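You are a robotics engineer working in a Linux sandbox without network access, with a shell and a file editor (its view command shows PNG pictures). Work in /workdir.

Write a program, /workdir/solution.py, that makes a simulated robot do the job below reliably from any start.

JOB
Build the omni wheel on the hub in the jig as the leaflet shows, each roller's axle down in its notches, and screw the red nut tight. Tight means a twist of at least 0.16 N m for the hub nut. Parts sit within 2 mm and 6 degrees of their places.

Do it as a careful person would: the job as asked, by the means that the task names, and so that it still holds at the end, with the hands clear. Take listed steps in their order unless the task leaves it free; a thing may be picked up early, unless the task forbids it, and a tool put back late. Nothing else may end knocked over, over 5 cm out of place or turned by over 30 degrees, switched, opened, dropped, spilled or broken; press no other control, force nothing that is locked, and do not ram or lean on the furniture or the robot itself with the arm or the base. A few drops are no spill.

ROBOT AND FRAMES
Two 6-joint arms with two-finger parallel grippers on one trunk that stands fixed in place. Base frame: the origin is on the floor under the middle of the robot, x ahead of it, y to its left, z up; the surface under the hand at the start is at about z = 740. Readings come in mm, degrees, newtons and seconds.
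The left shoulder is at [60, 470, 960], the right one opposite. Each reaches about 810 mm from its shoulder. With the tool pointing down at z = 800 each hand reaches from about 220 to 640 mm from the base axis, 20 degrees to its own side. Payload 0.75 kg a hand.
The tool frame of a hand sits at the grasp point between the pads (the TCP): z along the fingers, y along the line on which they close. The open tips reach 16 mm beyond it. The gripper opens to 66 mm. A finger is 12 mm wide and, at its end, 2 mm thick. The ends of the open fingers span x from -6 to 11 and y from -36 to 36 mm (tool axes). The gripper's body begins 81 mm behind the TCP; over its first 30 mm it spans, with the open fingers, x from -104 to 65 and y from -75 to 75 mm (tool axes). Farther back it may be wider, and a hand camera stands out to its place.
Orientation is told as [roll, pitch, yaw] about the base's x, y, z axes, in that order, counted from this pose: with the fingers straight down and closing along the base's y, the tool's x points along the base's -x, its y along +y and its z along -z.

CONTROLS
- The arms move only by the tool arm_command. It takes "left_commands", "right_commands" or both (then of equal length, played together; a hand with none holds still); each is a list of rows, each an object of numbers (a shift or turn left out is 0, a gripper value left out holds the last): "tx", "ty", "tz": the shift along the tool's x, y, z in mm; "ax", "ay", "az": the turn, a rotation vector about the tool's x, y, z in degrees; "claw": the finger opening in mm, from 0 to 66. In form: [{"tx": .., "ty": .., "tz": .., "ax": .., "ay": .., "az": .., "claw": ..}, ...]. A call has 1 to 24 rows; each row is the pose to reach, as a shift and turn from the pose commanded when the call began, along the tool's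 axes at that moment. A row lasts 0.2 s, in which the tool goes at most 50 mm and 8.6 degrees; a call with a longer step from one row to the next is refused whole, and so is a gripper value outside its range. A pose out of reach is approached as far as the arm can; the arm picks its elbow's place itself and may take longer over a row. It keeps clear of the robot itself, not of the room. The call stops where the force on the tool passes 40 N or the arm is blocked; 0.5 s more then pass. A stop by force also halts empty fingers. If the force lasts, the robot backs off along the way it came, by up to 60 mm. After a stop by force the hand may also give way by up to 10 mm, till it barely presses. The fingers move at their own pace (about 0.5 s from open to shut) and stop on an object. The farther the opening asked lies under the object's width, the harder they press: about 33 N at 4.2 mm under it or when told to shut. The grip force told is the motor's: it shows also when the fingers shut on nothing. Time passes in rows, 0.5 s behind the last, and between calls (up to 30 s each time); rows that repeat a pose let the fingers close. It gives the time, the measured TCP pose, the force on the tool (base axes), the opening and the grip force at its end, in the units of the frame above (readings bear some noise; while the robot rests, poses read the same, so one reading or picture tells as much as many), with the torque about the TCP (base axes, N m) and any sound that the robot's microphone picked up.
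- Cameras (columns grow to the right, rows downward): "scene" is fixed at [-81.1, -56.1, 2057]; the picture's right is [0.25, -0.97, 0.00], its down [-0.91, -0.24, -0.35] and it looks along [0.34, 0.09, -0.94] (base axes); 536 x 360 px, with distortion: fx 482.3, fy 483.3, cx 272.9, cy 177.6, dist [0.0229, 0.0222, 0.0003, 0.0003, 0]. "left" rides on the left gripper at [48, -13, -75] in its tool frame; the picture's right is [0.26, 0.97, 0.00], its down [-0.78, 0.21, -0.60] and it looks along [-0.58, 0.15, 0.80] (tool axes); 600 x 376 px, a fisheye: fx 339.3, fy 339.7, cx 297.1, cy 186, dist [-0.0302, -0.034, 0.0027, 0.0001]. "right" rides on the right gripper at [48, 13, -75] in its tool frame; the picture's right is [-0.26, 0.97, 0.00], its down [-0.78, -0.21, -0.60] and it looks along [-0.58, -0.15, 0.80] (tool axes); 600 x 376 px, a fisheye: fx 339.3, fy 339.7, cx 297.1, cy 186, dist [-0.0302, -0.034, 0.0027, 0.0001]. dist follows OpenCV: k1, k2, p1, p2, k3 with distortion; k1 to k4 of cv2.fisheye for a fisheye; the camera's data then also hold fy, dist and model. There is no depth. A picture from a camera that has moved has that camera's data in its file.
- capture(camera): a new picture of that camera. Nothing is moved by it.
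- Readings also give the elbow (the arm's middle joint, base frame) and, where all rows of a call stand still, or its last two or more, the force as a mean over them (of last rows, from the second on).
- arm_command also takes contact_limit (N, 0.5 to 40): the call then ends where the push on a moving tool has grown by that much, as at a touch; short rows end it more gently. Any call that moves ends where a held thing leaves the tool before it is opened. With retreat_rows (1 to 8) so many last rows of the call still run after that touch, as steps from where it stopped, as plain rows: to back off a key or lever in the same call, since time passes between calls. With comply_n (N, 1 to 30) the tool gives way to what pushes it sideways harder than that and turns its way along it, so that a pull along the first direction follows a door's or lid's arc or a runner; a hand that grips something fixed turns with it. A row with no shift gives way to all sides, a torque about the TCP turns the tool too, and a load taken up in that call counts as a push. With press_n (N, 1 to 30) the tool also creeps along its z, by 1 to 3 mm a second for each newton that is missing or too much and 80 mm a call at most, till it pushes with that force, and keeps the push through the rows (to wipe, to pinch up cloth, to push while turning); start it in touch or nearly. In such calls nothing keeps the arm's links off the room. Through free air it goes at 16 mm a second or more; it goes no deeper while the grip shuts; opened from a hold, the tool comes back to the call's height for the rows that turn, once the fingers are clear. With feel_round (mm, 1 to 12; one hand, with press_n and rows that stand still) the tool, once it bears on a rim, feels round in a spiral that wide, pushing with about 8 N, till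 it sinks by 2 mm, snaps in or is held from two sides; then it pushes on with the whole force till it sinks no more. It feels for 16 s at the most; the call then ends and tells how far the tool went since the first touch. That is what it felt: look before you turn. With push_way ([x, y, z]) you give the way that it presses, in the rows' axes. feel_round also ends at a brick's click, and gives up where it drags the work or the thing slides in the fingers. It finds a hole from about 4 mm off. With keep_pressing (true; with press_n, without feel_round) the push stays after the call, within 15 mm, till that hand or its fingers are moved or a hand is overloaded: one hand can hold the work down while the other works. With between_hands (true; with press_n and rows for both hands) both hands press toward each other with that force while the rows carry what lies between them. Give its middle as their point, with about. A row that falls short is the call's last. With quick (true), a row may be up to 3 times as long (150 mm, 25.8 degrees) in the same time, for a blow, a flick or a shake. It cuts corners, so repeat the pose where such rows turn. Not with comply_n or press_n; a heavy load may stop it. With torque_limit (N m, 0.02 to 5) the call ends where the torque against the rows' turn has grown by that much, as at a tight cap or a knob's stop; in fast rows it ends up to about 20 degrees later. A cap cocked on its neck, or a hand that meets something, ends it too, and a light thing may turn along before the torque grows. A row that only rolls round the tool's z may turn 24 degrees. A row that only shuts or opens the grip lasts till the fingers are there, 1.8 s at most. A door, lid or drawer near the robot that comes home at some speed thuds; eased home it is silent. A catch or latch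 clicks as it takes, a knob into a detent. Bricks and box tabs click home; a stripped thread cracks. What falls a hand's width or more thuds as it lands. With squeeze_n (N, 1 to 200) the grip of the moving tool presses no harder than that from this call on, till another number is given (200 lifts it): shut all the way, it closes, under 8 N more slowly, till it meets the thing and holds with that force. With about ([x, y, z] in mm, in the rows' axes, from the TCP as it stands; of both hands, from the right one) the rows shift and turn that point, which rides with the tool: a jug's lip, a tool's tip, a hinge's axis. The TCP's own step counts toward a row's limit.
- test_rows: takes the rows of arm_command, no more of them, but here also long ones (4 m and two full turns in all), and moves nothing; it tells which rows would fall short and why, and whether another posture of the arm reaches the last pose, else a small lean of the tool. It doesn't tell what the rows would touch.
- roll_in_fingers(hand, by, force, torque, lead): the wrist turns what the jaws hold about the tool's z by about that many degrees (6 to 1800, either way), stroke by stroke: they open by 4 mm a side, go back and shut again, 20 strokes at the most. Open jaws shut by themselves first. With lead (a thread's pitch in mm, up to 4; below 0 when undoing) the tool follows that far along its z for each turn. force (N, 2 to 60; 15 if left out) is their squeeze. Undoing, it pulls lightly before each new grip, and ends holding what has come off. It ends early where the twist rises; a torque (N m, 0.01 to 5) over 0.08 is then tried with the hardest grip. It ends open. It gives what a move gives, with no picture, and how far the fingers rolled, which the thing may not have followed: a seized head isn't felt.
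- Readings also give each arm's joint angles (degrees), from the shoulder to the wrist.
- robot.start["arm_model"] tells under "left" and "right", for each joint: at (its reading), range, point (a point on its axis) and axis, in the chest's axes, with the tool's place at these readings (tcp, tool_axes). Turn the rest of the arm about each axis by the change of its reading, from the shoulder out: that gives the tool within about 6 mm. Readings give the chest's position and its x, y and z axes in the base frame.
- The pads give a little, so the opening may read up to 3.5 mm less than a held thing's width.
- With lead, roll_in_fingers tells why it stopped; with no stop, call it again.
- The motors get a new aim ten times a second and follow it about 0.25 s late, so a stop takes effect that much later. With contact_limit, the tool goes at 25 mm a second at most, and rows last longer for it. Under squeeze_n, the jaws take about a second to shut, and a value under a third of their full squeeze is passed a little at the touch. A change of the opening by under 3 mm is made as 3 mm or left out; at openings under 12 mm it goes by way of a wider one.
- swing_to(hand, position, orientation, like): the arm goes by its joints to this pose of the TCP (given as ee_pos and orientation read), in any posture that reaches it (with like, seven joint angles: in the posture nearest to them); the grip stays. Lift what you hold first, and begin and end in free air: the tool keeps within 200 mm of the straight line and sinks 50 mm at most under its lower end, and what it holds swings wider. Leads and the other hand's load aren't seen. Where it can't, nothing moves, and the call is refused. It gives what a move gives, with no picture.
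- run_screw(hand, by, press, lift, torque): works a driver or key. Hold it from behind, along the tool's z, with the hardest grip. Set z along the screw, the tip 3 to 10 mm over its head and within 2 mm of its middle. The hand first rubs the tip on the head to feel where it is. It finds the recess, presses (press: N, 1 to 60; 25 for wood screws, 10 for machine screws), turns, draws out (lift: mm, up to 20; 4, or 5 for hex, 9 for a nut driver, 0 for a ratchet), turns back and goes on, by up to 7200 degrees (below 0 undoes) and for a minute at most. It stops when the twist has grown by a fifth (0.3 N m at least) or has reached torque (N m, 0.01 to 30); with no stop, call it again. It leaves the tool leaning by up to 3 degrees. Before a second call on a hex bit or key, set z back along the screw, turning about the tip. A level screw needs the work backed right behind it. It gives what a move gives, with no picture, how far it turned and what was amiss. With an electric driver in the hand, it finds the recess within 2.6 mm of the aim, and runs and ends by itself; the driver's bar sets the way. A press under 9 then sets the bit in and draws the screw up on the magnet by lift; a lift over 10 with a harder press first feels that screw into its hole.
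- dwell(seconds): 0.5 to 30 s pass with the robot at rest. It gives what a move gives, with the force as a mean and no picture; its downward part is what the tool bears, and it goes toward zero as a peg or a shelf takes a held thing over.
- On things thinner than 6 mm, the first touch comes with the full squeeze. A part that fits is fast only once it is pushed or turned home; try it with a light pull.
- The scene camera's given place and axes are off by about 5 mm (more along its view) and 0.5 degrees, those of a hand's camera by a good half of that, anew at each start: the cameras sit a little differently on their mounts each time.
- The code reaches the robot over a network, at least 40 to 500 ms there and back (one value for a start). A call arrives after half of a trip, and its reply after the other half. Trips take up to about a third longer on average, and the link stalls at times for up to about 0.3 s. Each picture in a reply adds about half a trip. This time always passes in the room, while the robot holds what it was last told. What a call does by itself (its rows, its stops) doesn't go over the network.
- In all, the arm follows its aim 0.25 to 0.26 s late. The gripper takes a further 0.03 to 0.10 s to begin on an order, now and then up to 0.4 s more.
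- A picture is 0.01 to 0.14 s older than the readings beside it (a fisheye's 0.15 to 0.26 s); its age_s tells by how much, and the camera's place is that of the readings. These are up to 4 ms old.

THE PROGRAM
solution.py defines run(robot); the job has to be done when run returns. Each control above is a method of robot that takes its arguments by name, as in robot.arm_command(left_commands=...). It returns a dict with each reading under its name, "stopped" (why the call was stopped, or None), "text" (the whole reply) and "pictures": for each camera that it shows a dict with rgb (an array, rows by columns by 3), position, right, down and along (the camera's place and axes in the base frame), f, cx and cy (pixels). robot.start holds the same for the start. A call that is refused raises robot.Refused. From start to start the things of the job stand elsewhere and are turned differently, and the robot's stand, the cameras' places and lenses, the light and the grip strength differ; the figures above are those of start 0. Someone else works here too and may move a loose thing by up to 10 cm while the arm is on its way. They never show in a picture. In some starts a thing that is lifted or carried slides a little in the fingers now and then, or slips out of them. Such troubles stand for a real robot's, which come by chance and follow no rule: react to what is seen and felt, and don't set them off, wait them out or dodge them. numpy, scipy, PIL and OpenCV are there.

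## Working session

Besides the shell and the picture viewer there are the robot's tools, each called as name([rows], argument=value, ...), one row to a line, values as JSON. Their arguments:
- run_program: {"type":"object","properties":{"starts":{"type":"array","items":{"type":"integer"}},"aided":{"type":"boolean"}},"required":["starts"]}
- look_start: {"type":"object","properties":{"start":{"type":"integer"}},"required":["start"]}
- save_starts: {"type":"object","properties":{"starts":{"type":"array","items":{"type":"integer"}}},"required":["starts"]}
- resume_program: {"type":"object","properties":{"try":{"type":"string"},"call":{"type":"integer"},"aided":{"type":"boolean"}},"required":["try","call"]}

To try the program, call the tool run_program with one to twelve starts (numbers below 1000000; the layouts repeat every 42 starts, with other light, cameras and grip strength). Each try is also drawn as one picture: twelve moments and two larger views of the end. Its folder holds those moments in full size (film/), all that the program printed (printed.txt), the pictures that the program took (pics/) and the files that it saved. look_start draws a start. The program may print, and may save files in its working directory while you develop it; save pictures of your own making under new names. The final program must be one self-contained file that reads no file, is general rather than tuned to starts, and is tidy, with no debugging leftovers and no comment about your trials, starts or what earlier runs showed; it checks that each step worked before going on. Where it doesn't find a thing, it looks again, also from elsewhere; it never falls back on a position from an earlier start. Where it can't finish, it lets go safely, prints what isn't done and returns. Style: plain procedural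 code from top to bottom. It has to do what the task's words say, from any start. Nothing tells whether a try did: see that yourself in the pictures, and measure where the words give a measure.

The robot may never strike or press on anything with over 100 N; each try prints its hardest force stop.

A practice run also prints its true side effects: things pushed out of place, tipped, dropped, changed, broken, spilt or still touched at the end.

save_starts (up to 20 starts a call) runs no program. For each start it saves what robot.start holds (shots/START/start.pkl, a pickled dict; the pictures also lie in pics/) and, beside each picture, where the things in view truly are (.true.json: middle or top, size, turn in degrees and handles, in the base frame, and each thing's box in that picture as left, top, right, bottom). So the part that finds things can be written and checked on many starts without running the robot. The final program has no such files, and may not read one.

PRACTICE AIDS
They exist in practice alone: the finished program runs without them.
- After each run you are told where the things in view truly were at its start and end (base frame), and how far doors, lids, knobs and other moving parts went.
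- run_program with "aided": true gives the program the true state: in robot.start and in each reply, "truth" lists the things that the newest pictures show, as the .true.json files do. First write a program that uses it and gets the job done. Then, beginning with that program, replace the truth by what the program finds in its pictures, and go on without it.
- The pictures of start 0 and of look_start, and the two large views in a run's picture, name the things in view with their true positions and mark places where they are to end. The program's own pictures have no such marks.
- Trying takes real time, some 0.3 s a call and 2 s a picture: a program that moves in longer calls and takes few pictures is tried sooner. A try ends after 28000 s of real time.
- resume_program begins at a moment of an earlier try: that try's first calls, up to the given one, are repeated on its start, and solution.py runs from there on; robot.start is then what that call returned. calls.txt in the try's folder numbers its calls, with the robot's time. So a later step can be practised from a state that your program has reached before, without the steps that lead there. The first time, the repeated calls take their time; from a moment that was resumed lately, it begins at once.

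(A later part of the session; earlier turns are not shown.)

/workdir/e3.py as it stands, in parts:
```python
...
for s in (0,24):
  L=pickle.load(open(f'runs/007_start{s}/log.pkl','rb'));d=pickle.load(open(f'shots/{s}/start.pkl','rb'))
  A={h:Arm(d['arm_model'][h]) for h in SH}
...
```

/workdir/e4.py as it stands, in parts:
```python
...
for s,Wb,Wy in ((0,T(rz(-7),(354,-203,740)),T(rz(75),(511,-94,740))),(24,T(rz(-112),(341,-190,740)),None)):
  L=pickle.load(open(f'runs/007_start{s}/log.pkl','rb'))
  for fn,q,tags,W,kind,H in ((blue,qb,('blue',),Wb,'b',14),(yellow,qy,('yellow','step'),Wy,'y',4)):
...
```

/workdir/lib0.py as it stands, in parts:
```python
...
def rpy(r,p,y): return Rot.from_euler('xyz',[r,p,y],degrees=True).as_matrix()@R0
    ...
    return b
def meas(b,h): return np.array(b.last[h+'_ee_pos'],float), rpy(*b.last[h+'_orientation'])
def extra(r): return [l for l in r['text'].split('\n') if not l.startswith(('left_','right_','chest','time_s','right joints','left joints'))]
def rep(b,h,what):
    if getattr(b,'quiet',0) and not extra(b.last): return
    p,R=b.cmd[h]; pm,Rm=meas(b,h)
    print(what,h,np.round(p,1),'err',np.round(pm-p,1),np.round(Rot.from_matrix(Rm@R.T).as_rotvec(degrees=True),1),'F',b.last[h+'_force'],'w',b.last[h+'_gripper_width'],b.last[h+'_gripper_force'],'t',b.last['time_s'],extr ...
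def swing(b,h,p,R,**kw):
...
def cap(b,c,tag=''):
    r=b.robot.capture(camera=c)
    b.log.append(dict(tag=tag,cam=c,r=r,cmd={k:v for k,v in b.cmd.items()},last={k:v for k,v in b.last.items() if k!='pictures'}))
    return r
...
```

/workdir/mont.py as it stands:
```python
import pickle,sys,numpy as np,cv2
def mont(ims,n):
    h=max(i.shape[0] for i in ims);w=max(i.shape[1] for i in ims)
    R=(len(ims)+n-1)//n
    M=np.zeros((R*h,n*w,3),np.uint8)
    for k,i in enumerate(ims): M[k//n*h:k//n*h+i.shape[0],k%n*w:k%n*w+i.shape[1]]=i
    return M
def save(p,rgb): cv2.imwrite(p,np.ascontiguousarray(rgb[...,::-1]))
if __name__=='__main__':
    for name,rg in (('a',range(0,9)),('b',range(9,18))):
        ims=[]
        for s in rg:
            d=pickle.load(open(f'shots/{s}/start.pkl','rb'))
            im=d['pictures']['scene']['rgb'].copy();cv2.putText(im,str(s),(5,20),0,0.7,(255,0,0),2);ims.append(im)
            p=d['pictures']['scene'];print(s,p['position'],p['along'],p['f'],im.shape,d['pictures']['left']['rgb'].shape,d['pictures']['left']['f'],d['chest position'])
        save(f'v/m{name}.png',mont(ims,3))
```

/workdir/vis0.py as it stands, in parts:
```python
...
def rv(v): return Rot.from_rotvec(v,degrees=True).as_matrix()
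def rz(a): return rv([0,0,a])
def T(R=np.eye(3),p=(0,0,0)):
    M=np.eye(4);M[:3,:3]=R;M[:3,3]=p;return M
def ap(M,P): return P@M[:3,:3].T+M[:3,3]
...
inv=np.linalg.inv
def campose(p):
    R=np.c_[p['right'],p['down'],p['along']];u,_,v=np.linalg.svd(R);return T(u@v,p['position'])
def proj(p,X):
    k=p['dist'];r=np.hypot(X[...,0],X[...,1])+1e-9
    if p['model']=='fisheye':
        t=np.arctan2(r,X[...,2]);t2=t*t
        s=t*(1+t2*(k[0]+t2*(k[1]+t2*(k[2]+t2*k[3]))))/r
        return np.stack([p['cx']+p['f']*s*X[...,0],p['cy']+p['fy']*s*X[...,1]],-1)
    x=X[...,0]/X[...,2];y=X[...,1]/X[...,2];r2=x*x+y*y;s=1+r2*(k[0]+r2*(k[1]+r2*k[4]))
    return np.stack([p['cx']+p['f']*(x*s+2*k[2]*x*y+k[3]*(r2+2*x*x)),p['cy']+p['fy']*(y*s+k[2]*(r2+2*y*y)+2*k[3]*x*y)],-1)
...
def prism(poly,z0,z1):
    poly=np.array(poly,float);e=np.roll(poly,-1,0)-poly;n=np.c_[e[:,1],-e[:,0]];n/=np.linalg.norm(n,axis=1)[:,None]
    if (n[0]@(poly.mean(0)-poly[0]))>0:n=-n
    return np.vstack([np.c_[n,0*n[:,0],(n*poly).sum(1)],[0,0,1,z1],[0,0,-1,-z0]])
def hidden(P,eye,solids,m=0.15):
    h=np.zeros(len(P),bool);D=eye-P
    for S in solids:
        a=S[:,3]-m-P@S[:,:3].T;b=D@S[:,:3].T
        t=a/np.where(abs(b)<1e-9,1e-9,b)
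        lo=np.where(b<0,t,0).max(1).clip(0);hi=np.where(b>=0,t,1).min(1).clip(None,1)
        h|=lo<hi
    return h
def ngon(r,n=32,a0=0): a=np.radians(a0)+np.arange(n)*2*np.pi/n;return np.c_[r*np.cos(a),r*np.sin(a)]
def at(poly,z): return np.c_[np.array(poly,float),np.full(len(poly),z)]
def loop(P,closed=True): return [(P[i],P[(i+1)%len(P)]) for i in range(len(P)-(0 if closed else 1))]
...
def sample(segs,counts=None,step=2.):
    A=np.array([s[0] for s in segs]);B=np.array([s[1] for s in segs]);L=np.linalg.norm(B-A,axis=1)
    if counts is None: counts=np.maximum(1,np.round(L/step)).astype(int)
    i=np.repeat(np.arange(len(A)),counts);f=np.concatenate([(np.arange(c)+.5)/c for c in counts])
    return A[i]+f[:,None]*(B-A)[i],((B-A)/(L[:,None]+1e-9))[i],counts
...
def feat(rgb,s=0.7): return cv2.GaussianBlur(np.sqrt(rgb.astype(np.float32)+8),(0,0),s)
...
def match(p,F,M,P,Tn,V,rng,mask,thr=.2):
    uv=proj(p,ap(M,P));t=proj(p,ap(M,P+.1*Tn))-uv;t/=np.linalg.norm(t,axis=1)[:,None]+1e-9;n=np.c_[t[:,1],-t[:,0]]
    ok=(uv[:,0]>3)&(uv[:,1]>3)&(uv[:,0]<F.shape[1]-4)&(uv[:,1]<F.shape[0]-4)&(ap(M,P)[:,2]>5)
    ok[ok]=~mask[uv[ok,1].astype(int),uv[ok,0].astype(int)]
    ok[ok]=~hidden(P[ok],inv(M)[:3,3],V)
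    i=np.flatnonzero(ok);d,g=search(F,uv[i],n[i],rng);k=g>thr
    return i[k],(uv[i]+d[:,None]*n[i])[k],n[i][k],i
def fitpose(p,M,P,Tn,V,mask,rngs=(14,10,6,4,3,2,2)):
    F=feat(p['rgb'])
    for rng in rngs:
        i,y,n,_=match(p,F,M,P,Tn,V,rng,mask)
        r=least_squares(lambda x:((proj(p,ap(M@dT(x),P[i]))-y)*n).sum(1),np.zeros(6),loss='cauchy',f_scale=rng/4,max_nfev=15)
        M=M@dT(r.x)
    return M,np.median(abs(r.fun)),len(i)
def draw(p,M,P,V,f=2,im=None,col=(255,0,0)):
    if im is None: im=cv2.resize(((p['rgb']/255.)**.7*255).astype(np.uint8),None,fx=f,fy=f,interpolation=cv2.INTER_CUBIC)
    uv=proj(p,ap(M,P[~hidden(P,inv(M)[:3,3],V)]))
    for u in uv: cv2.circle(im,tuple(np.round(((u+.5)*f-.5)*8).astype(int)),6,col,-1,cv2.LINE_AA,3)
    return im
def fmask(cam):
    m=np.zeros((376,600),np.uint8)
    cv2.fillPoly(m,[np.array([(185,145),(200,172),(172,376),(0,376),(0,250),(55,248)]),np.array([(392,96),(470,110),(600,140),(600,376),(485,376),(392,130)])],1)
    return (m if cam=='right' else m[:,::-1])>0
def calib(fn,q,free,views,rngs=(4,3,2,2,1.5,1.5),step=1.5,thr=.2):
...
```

```bash
cd /workdir; cat > e5.py <<'E'
from vis0 import *
import lib0
np.set_printoptions(suppress=True,linewidth=200)
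L=pickle.load(open('runs/007_start24/log.pkl','rb'))
F=[l for l in L if l['tag']=='finger']
print([l['last'][l['cam']+'_gripper_width'] for l in F])
def z(l,x0,y0,w,h,f,g=0.45):
    im=l['r']['pictures'][l['cam']]['rgb']
    c=cv2.resize(im[y0:y0+h,x0:x0+w].astype(np.float32),None,fx=f,fy=f,interpolation=cv2.INTER_CUBIC).clip(0,255)
    c=((c/160.).clip(0,1)**g*255).astype(np.uint8)
    for x in range((x0+19)//20*20,x0+w,20): cv2.putText(c,str(x),(int((x-x0+.5)*f),12),0,.4,(255,0,0)); c[::6,int((x-x0+.5)*f)]=(255,0,0)
    for y in range((y0+19)//20*20,y0+h,20): cv2.putText(c,str(y),(0,int((y-y0+.5)*f)),0,.4,(255,0,0)); c[int((y-y0+.5)*f),::6]=(255,0,0)
    return c
save('v/a.png',mont([z(F[6],130,130,110,110,4),z(F[6],370,80,110,110,4),z(F[9],200,100,160,110,4)],3)[:, :])
for l in F[::6]:
    h=l['cam'];r=l['last'];Tr=T(lib0.rpy(*r[h+'_orientation']),r[h+'_ee_pos']);print(np.round(inv(Tr)@campose(l['r']['pictures'][h]),4))
E
python3 e5.py
```

```text
[65.9, 49.9, 35.9, 24.2, 10.1, 0.0, 65.9, 49.9, 35.9, 24.2, 10.1, 0.0]
[[  0.2587  -0.7757  -0.5756  48.07  ]
 [  0.966    0.2076   0.1544 -12.8599]
 [ -0.0003  -0.5959   0.803  -74.8695]
 [  0.       0.       0.       1.    ]]
[[ -0.2541  -0.7761  -0.5771  47.4452]
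 [  0.9672  -0.2031  -0.1526  12.4011]
 [  0.0013  -0.597    0.8022 -74.9751]
 [  0.       0.       0.       1.    ]]
```

View /workdir/v/a.png

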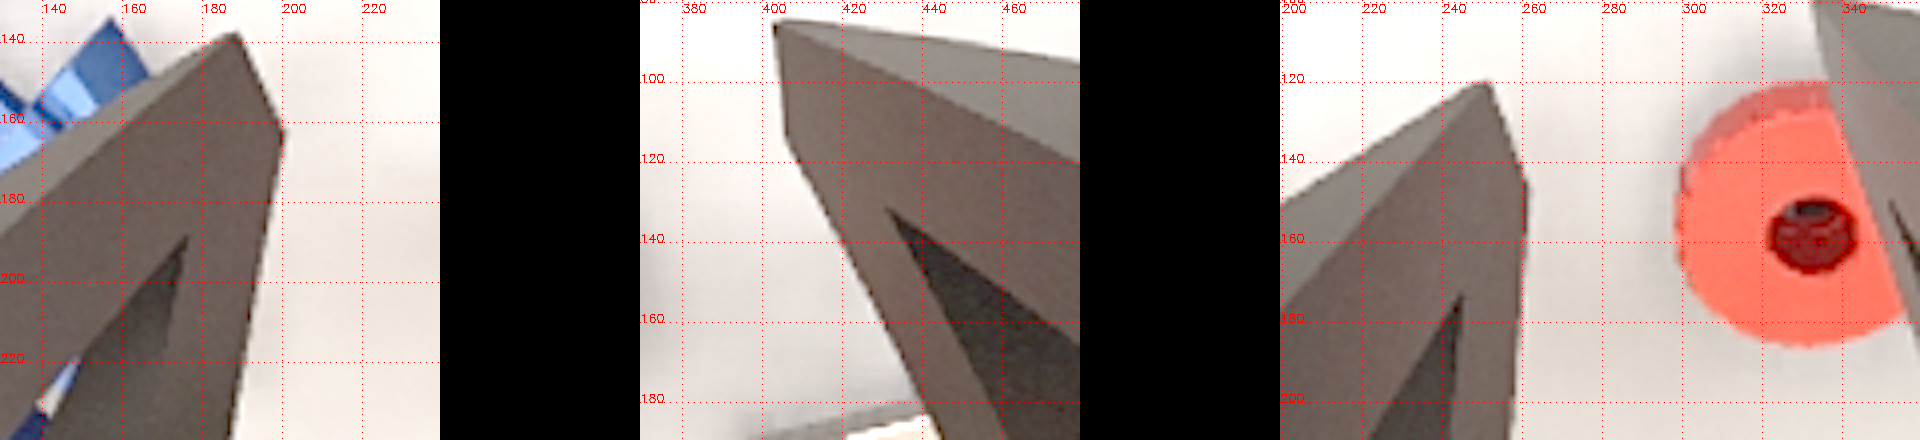

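```bash
cd /workdir; cat > e6.py <<'E'
from vis0 import *
import lib0
np.set_printoptions(suppress=True,linewidth=200)
def fing(q,w):
    S=[]
    for s in (1,-1):
        y=s*(w/2+q['y0']);A=np.array([q['xa'],y,q['z']]);B=np.array([q['xb'],y,q['z']]);C=A+[0,s*q['t'],0]
        S+=[(A+.1*(B-A),A+.9*(B-A)),(B+np.array([-q['sb'],s*q['yb'],-1])*1.5,B+np.array([-q['sb'],s*q['yb'],-1])*45),(C+np.array([q['sa'],s*q['so'],-1])*2,C+np.array([q['sa'],s*q['so'],-1])*28),(A+np.array([q['sa'],s*q['yb'],-1])*10,A+np.array([q['sa'],s*q['yb'],-1])*30)]
    return S
cnt=np.array([10,25,20,10]*2)
views=[];Xs=[]
for s in range(32):
    d=pickle.load(open(f'shots/{s}/start.pkl','rb'))
    for h in ('left','right'):
        p=d['pictures'][h];X=inv(T(lib0.rpy(*d[h+'_orientation']),d[h+'_ee_pos']))@campose(p);Xs.append(X[:3].ravel())
        views.append(dict(p=p,w=d[h+'_gripper_width'],k=(s,h),X=X))
Xs=np.array(Xs);print(Xs[::2].mean(0).round(4),Xs[::2].std(0).round(3),Xs[1::2].mean(0).round(4),sep='\n')
for s in (0,24):
    for l in pickle.load(open(f'runs/007_start{s}/log.pkl','rb')):
        h=l['cam']
        if l['tag']=='finger' and l['last'][h+'_gripper_width']>20: views.append(dict(p=l['r']['pictures'][h],w=l['last'][h+'_gripper_width'],k=(s,h),X=[v['X'] for v in views if v['k']==(s,h)][0]))
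keys=sorted(set(v['k'] for v in views));off={k:np.zeros(6) for k in keys}
q=dict(xa=5,xb=-5,z=16,y0=0,t=.8,sa=.28,sb=.1,so=.25,yb=0)
# initial offsets from the tips of the dark mask
for v in views[:64]:
    p=v['p'];g=cv2.GaussianBlur(p['rgb'].astype(np.float32).sum(2),(0,0),1)
    P,Tn,_=sample(fing(q,v['w']),cnt);sel=np.r_[0:25,35:55,65:90,100:120];P=P[sel];Tn=Tn[sel]
    gx=cv2.Sobel(np.log(g+30),cv2.CV_32F,1,0);gy=cv2.Sobel(np.log(g+30),cv2.CV_32F,0,1);m=np.hypot(gx,gy)+1e-6;c=np.minimum(m,1.)/m**2
    C2=cv2.GaussianBlur((gx*gx-gy*gy)*c,(0,0),2);S2=cv2.GaussianBlur(2*gx*gy*c,(0,0),2)
    G=np.stack(np.meshgrid(*[np.arange(-7,7.1,1)]*3),-1).reshape(-1,3);M=inv(v['X'])
    t=proj(p,ap(M,P+.1*Tn))-proj(p,ap(M,P));a=2*np.arctan2(t[:,0],-t[:,1])
    uv=proj(p,ap(M,P[None]-G[:,None])).round().astype(int);u=uv[...,0].clip(0,599);w=uv[...,1].clip(0,375)
    off[v['k']][:3]=G[(C2[w,u]*np.cos(a)+S2[w,u]*np.sin(a)).sum(1).argmax()]
def cam(v,o): X=v['X'].copy();X[:3,3]+=o[:3];X[:3,:3]=rv(o[3:])@X[:3,:3];return X
free=['xa','xb','z','y0','t','sa','sb','so','yb']
from scipy.sparse import lil_matrix
for rng in (8,5,3,2,2):
    C=[]
    for v in views:
        P,Tn,_=sample(fing(q,v['w']),cnt);C.append(match(v['p'],feat(v['p']['rgb']),inv(cam(v,off[v['k']])),P,Tn,[],rng,np.zeros((376,600),bool)))
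    nf=len(free)
    def res(x):
        qq={**q,**dict(zip(free,x))};o=x[nf:].reshape(-1,6);R=[]
        for v,c in zip(views,C):
            P=sample(fing(qq,v['w']),cnt)[0];R.append(((proj(v['p'],ap(inv(cam(v,o[keys.index(v['k'])])),P[c[0]]))-c[1])*c[2]).sum(1))
        return np.concatenate(R+[(o/[3,3,3,.3,.3,.3]).ravel()*.3])
    x0=np.r_[[q[k] for k in free],np.ravel([off[k] for k in keys])];n=len(res(x0));Sp=lil_matrix((n,len(x0)));i=0
    for v,c in zip(views,C): j=nf+6*keys.index(v['k']);Sp[i:i+len(c[0]),:nf]=1;Sp[i:i+len(c[0]),j:j+6]=1;i+=len(c[0])
    for j in range(len(x0)-nf):Sp[i+j,nf+j]=1
    r=least_squares(res,x0,jac_sparsity=Sp,loss='soft_l1',f_scale=rng/6,max_nfev=25,x_scale='jac')
    q.update(zip(free,r.x[:nf].round(3).tolist()));off=dict(zip(keys,r.x[nf:].reshape(-1,6)));print(q,np.median(abs(r.fun)))
O=np.array([off[k] for k in keys]);print(O[::2].mean(0).round(2),O[1::2].mean(0).round(2),O.std(0).round(2),abs(O).max(0).round(1));print([(k,off[k].round(2)) for k in keys if k[0] in (0,24)])
save('v/a.png',mont([draw(v['p'],inv(cam(v,off[v['k']])),sample(fing(q,v['w']),cnt)[0],[],1.5)[80:450,150:750] for v in (views[0],views[7],views[20],views[67],views[71],views[-1])],3))
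E
time python3 e6.py
```

```text
[  0.2562  -0.7757  -0.5767  48.1619   0.9666   0.2057   0.1527 -12.8767   0.0002  -0.5966   0.8025 -74.7472]
[0.001 0.001 0.001 0.405 0.    0.001 0.001 0.274 0.001 0.001 0.001 0.169]
[ -0.256   -0.7759  -0.5767  48.0848   0.9667  -0.2053  -0.1528  12.4846   0.0002  -0.5966   0.8026 -75.0192]
{'xa': 8.402, 'xb': -2.301, 'z': 15.288, 'y0': -0.074, 't': -1.203, 'sa': 0.201, 'sb': 0.286, 'so': 0.455, 'yb': 0.071} 0.26879942487369957
{'xa': 8.45, 'xb': -2.09, 'z': 15.268, 'y0': -0.041, 't': -0.667, 'sa': 0.173, 'sb': 0.35, 'so': 0.529, 'yb': 0.095} 0.1686341972071539
{'xa': 8.391, 'xb': -1.479, 'z': 15.359, 'y0': -0.013, 't': 1.648, 'sa': 0.197, 'sb': 0.353, 'so': 0.438, 'yb': 0.095} 0.13476707940019042
{'xa': 8.466, 'xb': -1.379, 'z': 15.327, 'y0': -0.019, 't': 1.726, 'sa': 0.198, 'sb': 0.353, 'so': 0.435, 'yb': 0.096} 0.12192348068545009
{'xa': 8.497, 'xb': -1.351, 'z': 15.322, 'y0': -0.021, 't': 1.717, 'sa': 0.198, 'sb': 0.353, 'so': 0.436, 'yb': 0.096} 0.12072768751192686
[-0.04  0.75 -0.14 -0.03  0.11 -0.1 ] [-0.37  0.52 -0.01 -0.09  0.01  0.01] [2.17 1.61 2.63 0.22 0.18 0.2 ] [6.3 5.  6.6 0.8 0.5 0.5]
[((0, 'left'), array([-1.15,  3.13, -0.06, -0.  ,  0.14, -0.27])), ((0, 'right'), array([ 0.81,  2.52,  0.62, -0.27,  0.07, -0.42])), ((24, 'left'), array([-1.39, -0.09, -0.39,  0.44,  0.16,  0.06])), ((24, 'right'), array([-1.11, -0.8 ,  0.04, -0.27,  0.09,  0.27]))]
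real	0m21.832s
user	0m34.698s
sys	0m0.172s
```

View /workdir/v/a.png

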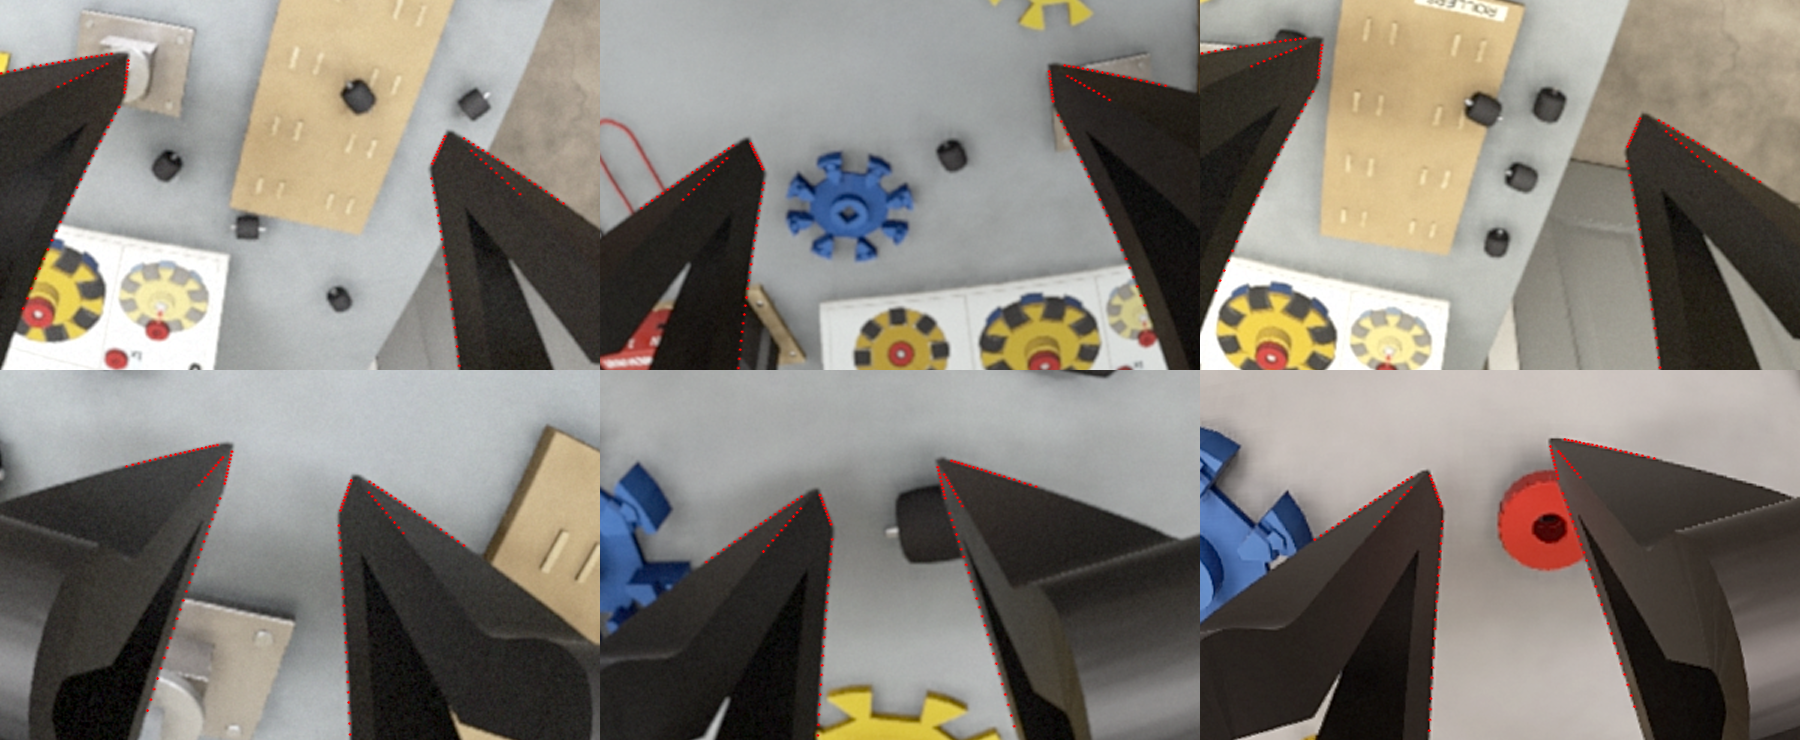

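```bash
cd /workdir; cat >> vis0.py <<'E'
def orient(rgb,s):
    F=feat(rgb,.8);gx=cv2.Sobel(F,cv2.CV_32F,1,0)/8;gy=cv2.Sobel(F,cv2.CV_32F,0,1)/8
    a=(gx*gx-gy*gy).sum(2);b=(2*gx*gy).sum(2);m=(gx*gx+gy*gy).sum(2);k=1/(m+.15**2)
    return cv2.GaussianBlur(a*k,(0,0),s),cv2.GaussianBlur(b*k,(0,0),s)
def grid(p,M,P,Tn,V,mask,r=12,d=1.5,zs=(-8,-4,0,4,8),yaws=(-6,-3,0,3,6)):
    C2,S2=orient(p['rgb'],2);C2[mask]=0;S2[mask]=0;k=~hidden(P,inv(M)[:3,3],V);P=P[k];Tn=Tn[k];best=(-1e9,)
    G=np.stack(np.meshgrid(np.arange(-r,r+.1,d),np.arange(-r,r+.1,d),zs),-1).reshape(-1,3)
    for y in yaws:
        My=M@T(rz(y));X=ap(My,P);t=proj(p,ap(My,P+.1*Tn))-proj(p,X);a=2*np.arctan2(t[:,0],-t[:,1])
        uv=proj(p,X[None]+(G@My[:3,:3].T)[:,None]).round().astype(int);u=uv[...,0].clip(0,599);w=uv[...,1].clip(0,375)
        sc=((C2[w,u]*np.cos(a)+S2[w,u]*np.sin(a))*(u==uv[...,0])*(w==uv[...,1])).mean(1);j=sc.argmax()
        if sc[j]>best[0]:best=(sc[j],My@T(p=G[j]))
    return best[1],best[0]
def rect(a,b): return np.array([(a,b),(-a,b),(-a,-b),(a,-b)],float)
def hub(q):
    S=loop(at(rect(q['lx'],q['ly']),q['t']))+loop(at(rect(q['lx'],q['ly']),0))
    for c in rect(q['bx'],q['by']): S+=loop(at(ngon(q['br'],12)+c,q['bz']))
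    S+=loop(at(rect(q['k'],q['k']),q['kz']))+loop(at(rect(q['k'],q['k']),q['t']))+[(np.r_[c,q['t']],np.r_[c,q['kz']]) for c in rect(q['k'],q['k'])]
    S+=loop(at(ngon(q['fr']),q['fz']))
    S+=loop(at(rect(q['s'],q['s']),q['fz']))+loop(at(rect(q['s'],q['s']),q['sz']))+[(np.r_[c,q['fz']],np.r_[c,q['sz']]) for c in rect(q['s'],q['s'])]
    S+=loop(at(rect(q['s2'],q['s2']),q['sz2']))+loop(at(ngon(q['r'],16),q['top']))
    V=[prism(rect(q['lx'],q['ly']),0,q['t']),prism(rect(q['k'],q['k']),0,q['kz']),prism(ngon(q['fr']),q['kz'],q['fz']),prism(rect(q['s'],q['s']),0,q['sz']),prism(rect(q['s2'],q['s2']),0,q['sz2']),prism(ngon(q['r']+.5,16),0,q['top']-1)]
    return S,V
def truecam(p,r,h,w,dp,off):
    import lib0
    Tr=T(lib0.rpy(*r[h+'_orientation']),r[h+'_ee_pos']);X=inv(Tr)@campose(p);X[:3,3]+=off
    return T(rv(w)@Tr[:3,:3],Tr[:3,3]+dp)@X
E
cat > e7.py <<'E'
from vis0 import *
np.set_printoptions(suppress=True,linewidth=200)
L=pickle.load(open('runs/006_start0/log.pkl','rb'))[14:17]+[l for l in pickle.load(open('runs/007_start0/log.pkl','rb')) if l['tag']=='hub' and l['cam']=='right']
q=dict(lx=36,ly=45,t=6,bx=28,by=37,br=3.5,bz=8,k=20,kz=28,fr=24,fz=32,s=7.75,sz=61,s2=6,sz2=63,r=4.5,top=76)
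S,V=hub(q);P,Tn,_=sample(S);ims=[]
for l in [L[i] for i in (1,2,5,6)]:
    p=l['r']['pictures']['right'];C=truecam(p,l['last'],'right',[-2.4,-2.7,3.6],[-1,2,-5],[.8,2.5,.6]);M=inv(C)@T(p=(440,30,740))
    ims.append(draw(p,M,P,V,3)[:640,480:1280])
save('v/a.png',mont(ims,2))
E
python3 e7.py
```

```text
(no output)
```

View /workdir/v/a.png

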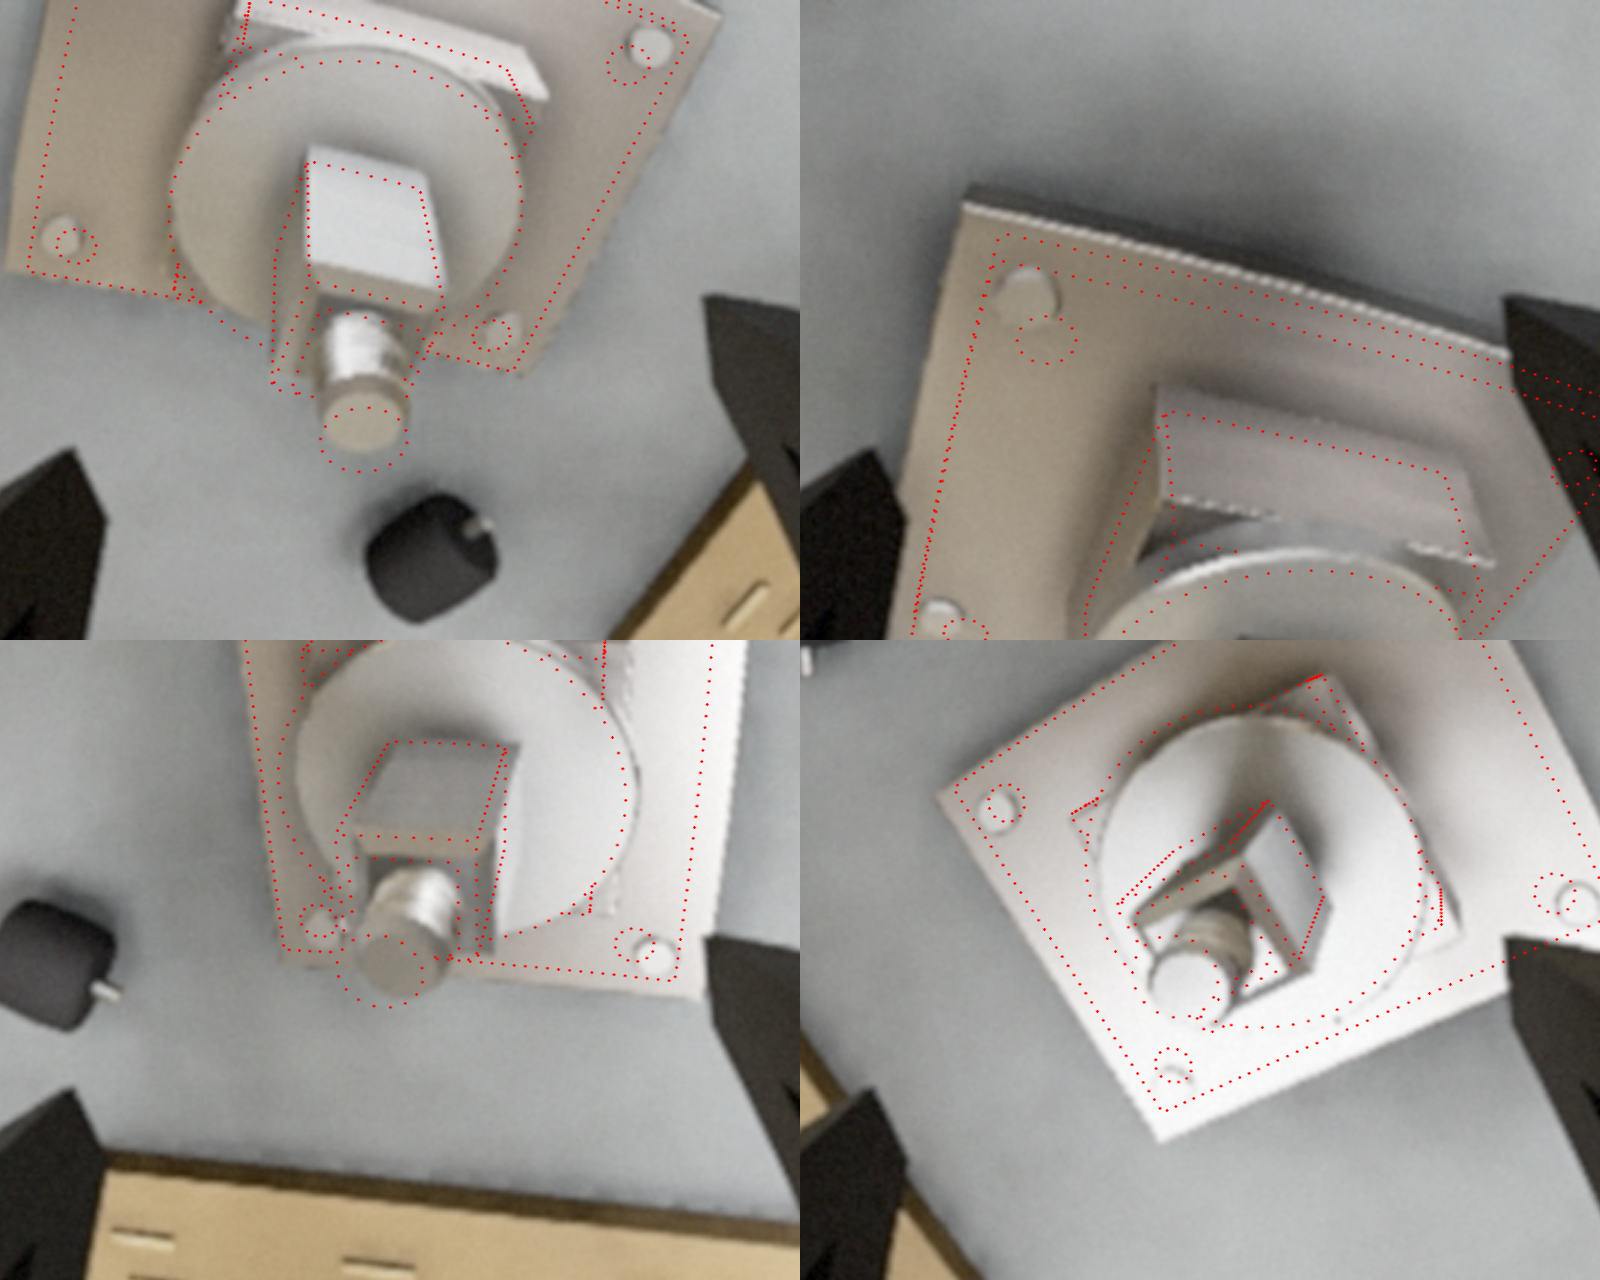

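```bash
cd /workdir; cat > e7.py <<'E'
from vis0 import *
import lib0
np.set_printoptions(suppress=True,linewidth=200)
L=[(0,l) for l in pickle.load(open('runs/006_start0/log.pkl','rb'))[14:17]]+[(s,l) for s in (0,24) for l in pickle.load(open(f'runs/007_start{s}/log.pkl','rb')) if l['tag']=='hub']
q=dict(lx=38,ly=48,t=6,bx=30,by=40,br=3.5,bz=8,k=21.5,kz=27,fr=24,fz=32,s=7.75,sz=60,s2=6,sz2=62,r=4,top=76)
E={(0,'right'):([-2.4,-2.7,3.6],[-1,2,-5],[.8,2.5,.6]),(24,'right'):([1.6,.4,-2.6],[-2,3,-2],[-1.1,-.8,0]),(0,'left'):([0,0,0],[0,0,-3],[-1.15,3.1,0]),(24,'left'):([0,0,0],[0,0,-3],[-1.4,0,-.4])}
S,V=hub(q);P,Tn,_=sample(S);views=[];W=T(p=(440,30,740))
for s,l in L:
    h=l['cam'];p=l['r']['pictures'][h];C=truecam(p,l['last'],h,*E[s,h]);M=inv(C)@W
    M,sc=grid(p,M,P[::2],Tn[::2],V,fmask(h));M,e,n=fitpose(p,M,P,Tn,V,fmask(h),(8,6,4,3,2));views.append(dict(p=p,M=M,mask=fmask(h),l=l,s=s,h=h))
for _ in range(2): q=calib(hub,q,[k for k in q if k not in('fr','top')],views,thr=.12)
S,V=hub(q);P,Tn,_=sample(S)
for v in views:
    h=v['h'];r=v['l']['last'];v['M'],e,n=fitpose(v['p'],v['M'],P,Tn,V,fmask(h),(3,2,2));Tr=T(lib0.rpy(*r[h+'_orientation']),r[h+'_ee_pos']);X=inv(Tr)@truecam(v['p'],r,h,[0,0,0],0,E[v['s'],h][2])
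    Tt=W@inv(v['M'])@inv(X);w=Rot.from_matrix(Tt[:3,:3]@Tr[:3,:3].T).as_rotvec(degrees=True)
    print(v['s'],h,np.round(Tt[:3,3]-Tr[:3,3],1),np.round(w,1),round(e,2),n)
save('v/a.png',mont([draw(v['p'],v['M'],P,V,2.5)[:480,430:1030] for v in [views[i] for i in (1,3,12,17,22,28)]],3))
E
python3 e7.py
```

```text
{'lx': 40.32, 'ly': 50.32, 't': 4.86, 'bx': 30.51, 'by': 40.72, 'br': 3.39, 'bz': 7.28, 'k': 22.32, 'kz': 26.32, 'fr': 24, 'fz': 31.37, 's': 8.22, 'sz': 60.44, 's2': 6.2, 'sz2': 62.97, 'r': 4.15, 'top': 76} 0.30418661050298756 14916
{'lx': 40.38, 'ly': 50.39, 't': 4.82, 'bx': 30.55, 'by': 40.77, 'br': 3.39, 'bz': 7.24, 'k': 22.34, 'kz': 26.18, 'fr': 24, 'fz': 31.46, 's': 8.24, 'sz': 60.42, 's2': 6.21, 'sz2': 62.96, 'r': 4.16, 'top': 76} 0.2994559290523287 15451
0 right [-1.7  1.5 -1. ] [-2.3 -3.5  3. ] 0.36 295
0 right [-1.7  1.8 -1.8] [-2.5 -3.5  3.4] 0.39 367
0 right [-1.   1.4 -3.7] [-2.3 -3.4  4.4] 0.39 404
0 left [-1.8  0.9  3.6] [-1.4  1.   0.6] 0.29 378
0 left [-1.8  2.5  3.5] [-1.9  1.1  0.9] 0.33 410
0 left [-0.5  3.2  3.4] [-2.1  1.5  0.9] 0.3 372
0 left [1.1 2.8 3. ] [-1.8  1.8  0.8] 0.28 379
0 left [-1.8  2.2  3.5] [-1.9  1.1  0.8] 0.32 412
0 left [-1.3 -0.1  3.4] [-1.3  1.1  0.7] 0.28 434
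0 left [ 0.3 -0.7  3.6] [-1.   1.5  1. ] 0.38 380
0 right [-1.8  2.6 -1.5] [-2.6 -3.5  3.2] 0.31 315
0 right [-0.8  2.  -2.3] [-2.8 -3.3  3.6] 0.37 288
0 right [-0.   0.3 -1.4] [-2.2 -3.1  3.3] 0.27 294
0 right [ 1.6  1.3 -1.3] [-2.5 -2.7  3.4] 0.4 428
0 right [-0.9  2.  -2.7] [-2.7 -3.2  3.5] 0.33 324
0 right [-1.2  3.3 -1.6] [-2.7 -3.5  3.4] 0.31 415
0 right [ 0.3  3.8 -0.3] [-3.2 -3.2  3.4] 0.28 420
24 left [-0.7  7.7  1.9] [-0.7  3.7 -1.7] 0.28 398
24 left [-1.3  9.5  2. ] [-0.8  3.9 -1.6] 0.32 455
24 left [-0.8 10.8  1.6] [-0.5  4.3 -1.7] 0.33 364
24 left [ 0.9 10.9  1.1] [-0.1  4.2 -1.4] 0.29 414
24 left [-1.4  9.2  1.9] [-0.8  3.8 -1.7] 0.28 440
24 left [0.  7.  2.1] [-0.5  3.5 -1.6] 0.3 400
24 left [0.  7.6 2.1] [-0.2  2.4 -1.5] 0.37 273
24 right [-3.5  0.8  5.2] [ 1.8  0.9 -1.9] 0.23 364
24 right [-2.9  1.2  5.4] [ 2.4  0.8 -2.1] 0.29 291
24 right [-2.6  1.2  5.5] [ 2.3  1.3 -2.2] 0.26 284
24 right [-2.3  1.5  4.8] [ 1.9  1.4 -2.1] 0.21 374
24 right [-2.9  1.4  5.2] [ 2.4  0.7 -2.1] 0.28 330
24 right [-2.5  1.9  5.1] [ 1.8  0.6 -1.9] 0.21 452
24 right [-2.6  1.8  5.2] [ 1.7  0.7 -2. ] 0.26 418
```

View /workdir/v/a.png

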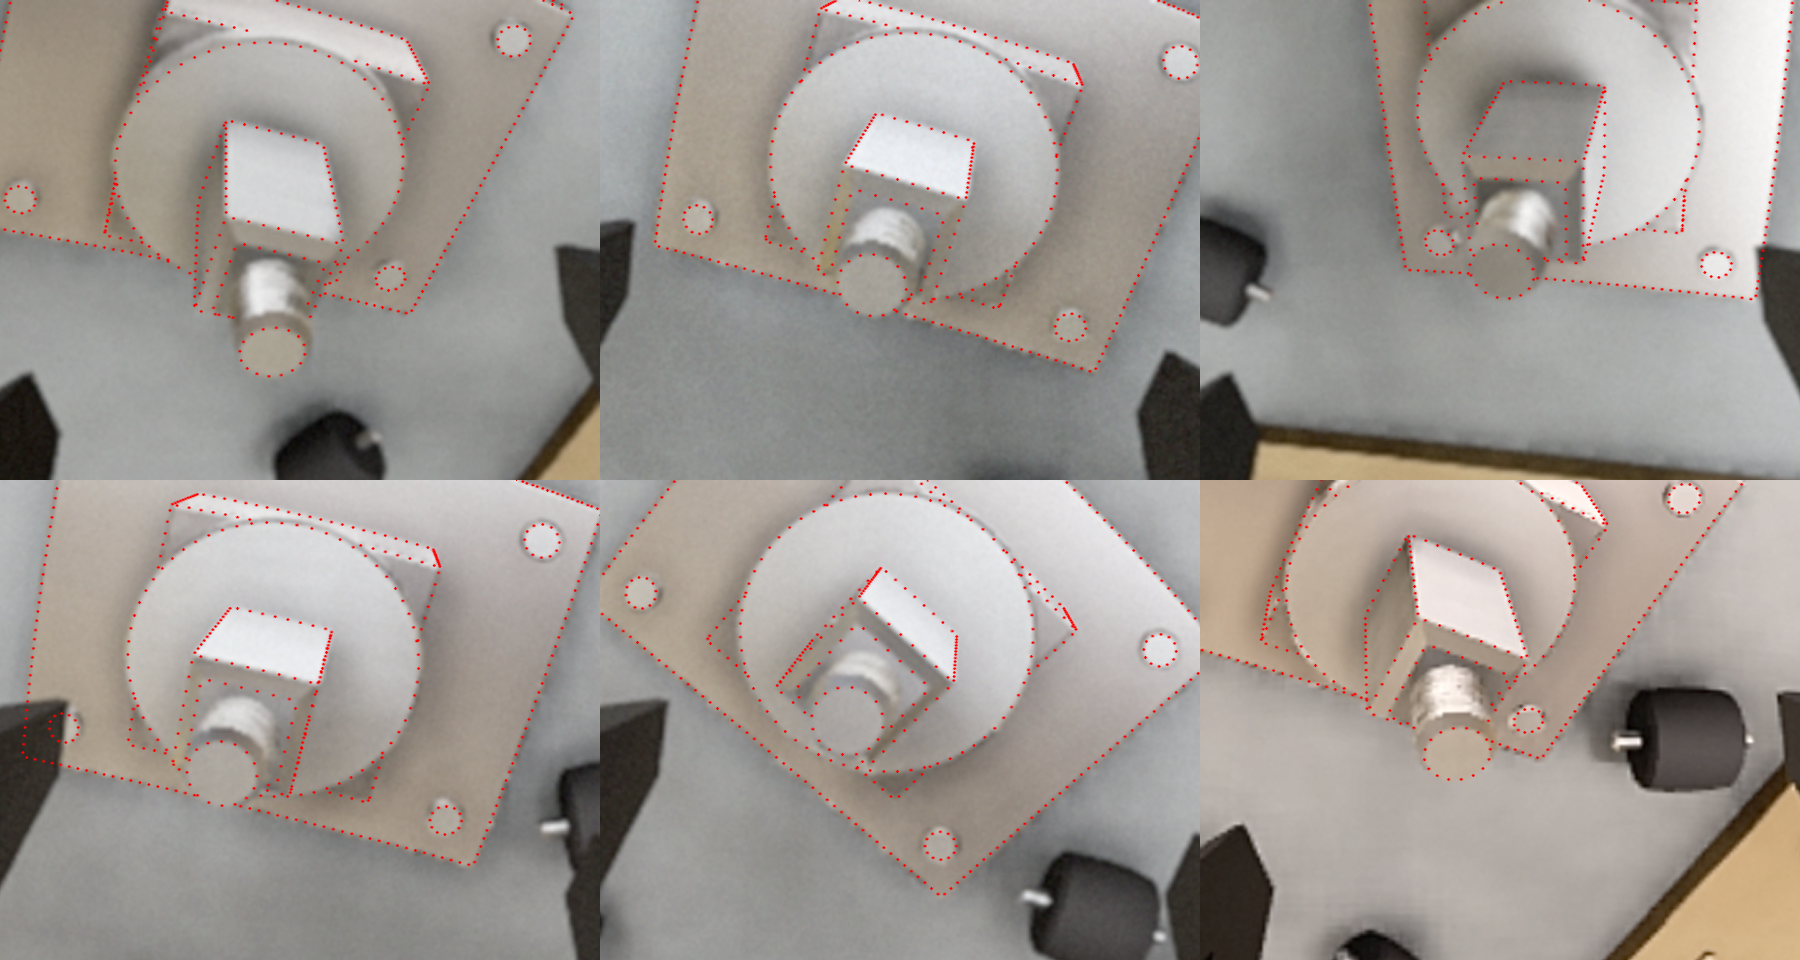

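```bash
cd /workdir; cat > kin.py <<'E'
import numpy as np
from scipy.spatial.transform import Rotation as Rot
SH={'left':np.array([60.,470,960]),'right':np.array([60.,-470,960])}
L1,L2,L3=305.94,300.,199.7
def fk(h,q):
    a,t1,e=np.radians(q[:3]);t2=t1+e
    Rf=Rot.from_euler('ZY',[a,t2]).as_matrix();R=Rf@Rot.from_euler('ZYZ',q[3:],degrees=True).as_matrix()
    return SH[h]+L1*np.array([np.sin(t1)*np.cos(a),np.sin(t1)*np.sin(a),np.cos(t1)])+L2*Rf[:,2]+L3*R[:,2],R
def ik(h,p,R):
    d=p-L3*R[:,2]-SH[h];D=min(np.linalg.norm(d),L1+L2-.01);a=np.arctan2(d[1],d[0]);t=np.arctan2(np.hypot(*d[:2]),d[2])
    t1=t-np.arccos((L1**2+D*D-L2**2)/(2*L1*D));t2=t+np.arccos((L2**2+D*D-L1**2)/(2*L2*D))
    return np.r_[np.degrees([a,t1,t2-t1]),(Rot.from_euler('ZY',[a,t2]).inv()*Rot.from_matrix(R)).as_euler('ZYZ',degrees=True)]
E
cat > e3.py <<'E'
from kin import *
from lib0 import rpy
import pickle
np.set_printoptions(suppress=True,linewidth=200)
st=pickle.load(open('runs/007_start0/steps.pkl','rb'));h='right'
q0=ik(h,st[0][0],st[0][1]);print(q0,st[0][2]['right_joint angles'])
for p,R,r in st[:24]+st[48:]:
    qc=ik(h,p,R);q=ik(h,np.array(r['right_ee_pos']),rpy(*r['right_orientation']));print((qc-q0)[[0,1,2,4]].round(2),(q-q0)[[0,1,2,4]].round(2),(qc-q)[[0,1,2,4]].round(2))
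E
python3 e3.py
```

```text
[39.62250137 59.50486448 53.77936316  0.01409692 56.71578003  9.61579609] [39.8, 50.3, 0.0, 65.3, 0.0, 56.9, 9.9]
[0. 0. 0. 0.] [ 0.16  2.    0.5  -0.01] [-0.16 -2.   -0.5   0.01]
[-0.07  0.16 -0.32  0.16] [0.15 2.02 0.37 0.1 ] [-0.21 -1.86 -0.69  0.06]
[-0.14  0.33 -0.65  0.32] [-0.01  2.03  0.01  0.34] [-0.12 -1.7  -0.66 -0.02]
[-0.2   0.5  -0.97  0.48] [-0.03  1.95 -0.33  0.55] [-0.17 -1.46 -0.64 -0.08]
[-0.27  0.67 -1.3   0.64] [-0.19  1.99 -0.67  0.65] [-0.08 -1.33 -0.63 -0.01]
[-0.34  0.83 -1.63  0.8 ] [-0.16  2.   -1.2   0.98] [-0.18 -1.16 -0.43 -0.18]
[-0.4   1.   -1.97  0.96] [-0.16  1.96 -1.19  0.91] [-0.24 -0.95 -0.78  0.05]
[-0.47  1.18 -2.3   1.13] [-0.29  1.94 -1.29  0.93] [-0.18 -0.76 -1.02  0.19]
[-0.4   1.   -1.97  0.96] [-0.3   1.98 -1.42  1.02] [-0.11 -0.98 -0.55 -0.06]
[-0.34  0.83 -1.63  0.8 ] [-0.3   1.99 -1.45  1.05] [-0.03 -1.15 -0.18 -0.25]
[-0.27  0.67 -1.3   0.64] [-0.3   1.99 -1.45  1.05] [ 0.04 -1.32  0.15 -0.41]
[-0.2   0.5  -0.97  0.48] [-0.3   1.91 -0.89  0.66] [ 0.09 -1.41 -0.08 -0.18]
[-0.14  0.33 -0.65  0.32] [-0.27  1.93 -0.63  0.48] [ 0.13 -1.6  -0.01 -0.16]
[-0.07  0.16 -0.32  0.16] [-0.32  1.94 -0.31  0.35] [ 0.25 -1.78 -0.01 -0.19]
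[0. 0. 0. 0.] [-0.21  1.9   0.29 -0.01] [ 0.21 -1.9  -0.29  0.01]
[ 0.07 -0.16  0.32 -0.16] [-0.18  1.82  0.68 -0.23] [ 0.24 -1.99 -0.36  0.07]
[ 0.14 -0.33  0.64 -0.31] [-0.1   1.79  0.7  -0.22] [ 0.24 -2.12 -0.06 -0.09]
[ 0.2  -0.49  0.95 -0.47] [-0.03  1.82  1.03 -0.38] [ 0.23 -2.31 -0.08 -0.09]
[ 0.27 -0.65  1.27 -0.62] [ 0.09  1.78  1.19 -0.5 ] [ 0.18 -2.43  0.08 -0.12]
[ 0.34 -0.81  1.58 -0.77] [ 0.09  1.65  1.44 -0.52] [ 0.25 -2.46  0.15 -0.25]
[ 0.27 -0.65  1.27 -0.62] [ 0.1   1.62  1.53 -0.58] [ 0.17 -2.27 -0.26 -0.04]
[ 0.2  -0.49  0.95 -0.47] [ 0.11  1.59  1.5  -0.52] [ 0.1  -2.08 -0.54  0.05]
[ 0.14 -0.33  0.64 -0.31] [ 0.11  1.55  1.49 -0.47] [ 0.03 -1.88 -0.85  0.16]
[ 0.07 -0.16  0.32 -0.16] [ 0.11  1.51  1.16 -0.3 ] [-0.04 -1.68 -0.84  0.14]
[ 0.07 -0.26  0.29 -0.04] [-0.1   1.34  1.2  -0.27] [ 0.17 -1.59 -0.91  0.23]
[ 0.07 -0.35  0.26  0.08] [-0.13  1.27  0.95 -0.05] [ 0.2  -1.62 -0.69  0.14]
[ 0.07 -0.44  0.23  0.21] [-0.11  1.25  0.8   0.12] [ 0.18 -1.69 -0.57  0.09]
[ 0.07 -0.53  0.2   0.33] [-0.09  1.2   0.85  0.02] [ 0.16 -1.73 -0.65  0.31]
[ 0.07 -0.62  0.17  0.45] [-0.09  1.24  0.69  0.34] [ 0.16 -1.86 -0.52  0.11]
[ 0.07 -0.71  0.14  0.57] [-0.11  1.21  0.59  0.57] [ 0.18 -1.92 -0.45  0.  ]
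[ 0.07 -0.8   0.1   0.69] [-0.08  1.19  0.57  0.73] [ 0.15 -1.99 -0.46 -0.04]
[ 0.07 -0.89  0.07  0.82] [-0.1   1.14  0.55  0.79] [ 0.16 -2.03 -0.48  0.02]
[ 0.07 -0.8   0.1   0.69] [-0.08  1.15  0.43  0.91] [ 0.15 -1.95 -0.33 -0.21]
[ 0.07 -0.71  0.14  0.57] [-0.07  1.08  0.51  0.8 ] [ 0.14 -1.79 -0.37 -0.22]
[ 0.07 -0.62  0.17  0.45] [-0.1   1.08  0.52  0.58] [ 0.17 -1.7  -0.35 -0.13]
[ 0.07 -0.53  0.2   0.33] [-0.09  1.05  0.54  0.48] [ 0.16 -1.58 -0.34 -0.16]
[ 0.07 -0.44  0.23  0.21] [-0.03  1.01  0.55  0.42] [ 0.1  -1.45 -0.32 -0.21]
[ 0.07 -0.35  0.26  0.08] [-0.09  1.04  0.42  0.3 ] [ 0.16 -1.39 -0.16 -0.21]
[ 0.07 -0.26  0.29 -0.04] [-0.07  1.01  0.53  0.03] [ 0.14 -1.26 -0.24 -0.06]
[ 0.07 -0.16  0.32 -0.16] [-0.07  1.01  0.53  0.03] [ 0.14 -1.17 -0.21 -0.18]
[ 0.07 -0.07  0.35 -0.28] [-0.06  1.    0.56 -0.09] [ 0.13 -1.07 -0.21 -0.19]
[ 0.07  0.02  0.38 -0.4 ] [-0.03  1.03  0.57 -0.23] [ 0.1  -1.01 -0.19 -0.17]
[ 0.07  0.11  0.4  -0.52] [-0.02  1.01  0.65 -0.39] [ 0.09 -0.89 -0.25 -0.13]
[ 0.07  0.21  0.43 -0.63] [-0.05  0.97  0.76 -0.57] [ 0.12 -0.76 -0.34 -0.06]
[ 0.07  0.11  0.4  -0.52] [-0.06  1.05  0.62 -0.42] [ 0.13 -0.94 -0.22 -0.09]
[ 0.07  0.02  0.38 -0.4 ] [-0.05  1.05  0.66 -0.45] [ 0.12 -1.03 -0.28  0.05]
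[ 0.07 -0.07  0.35 -0.28] [-0.01  1.04  0.67 -0.44] [ 0.08 -1.11 -0.32  0.16]
[ 0.07 -0.16  0.32 -0.16] [-0.02  1.05  0.64 -0.32] [ 0.09 -1.21 -0.32  0.16]
```

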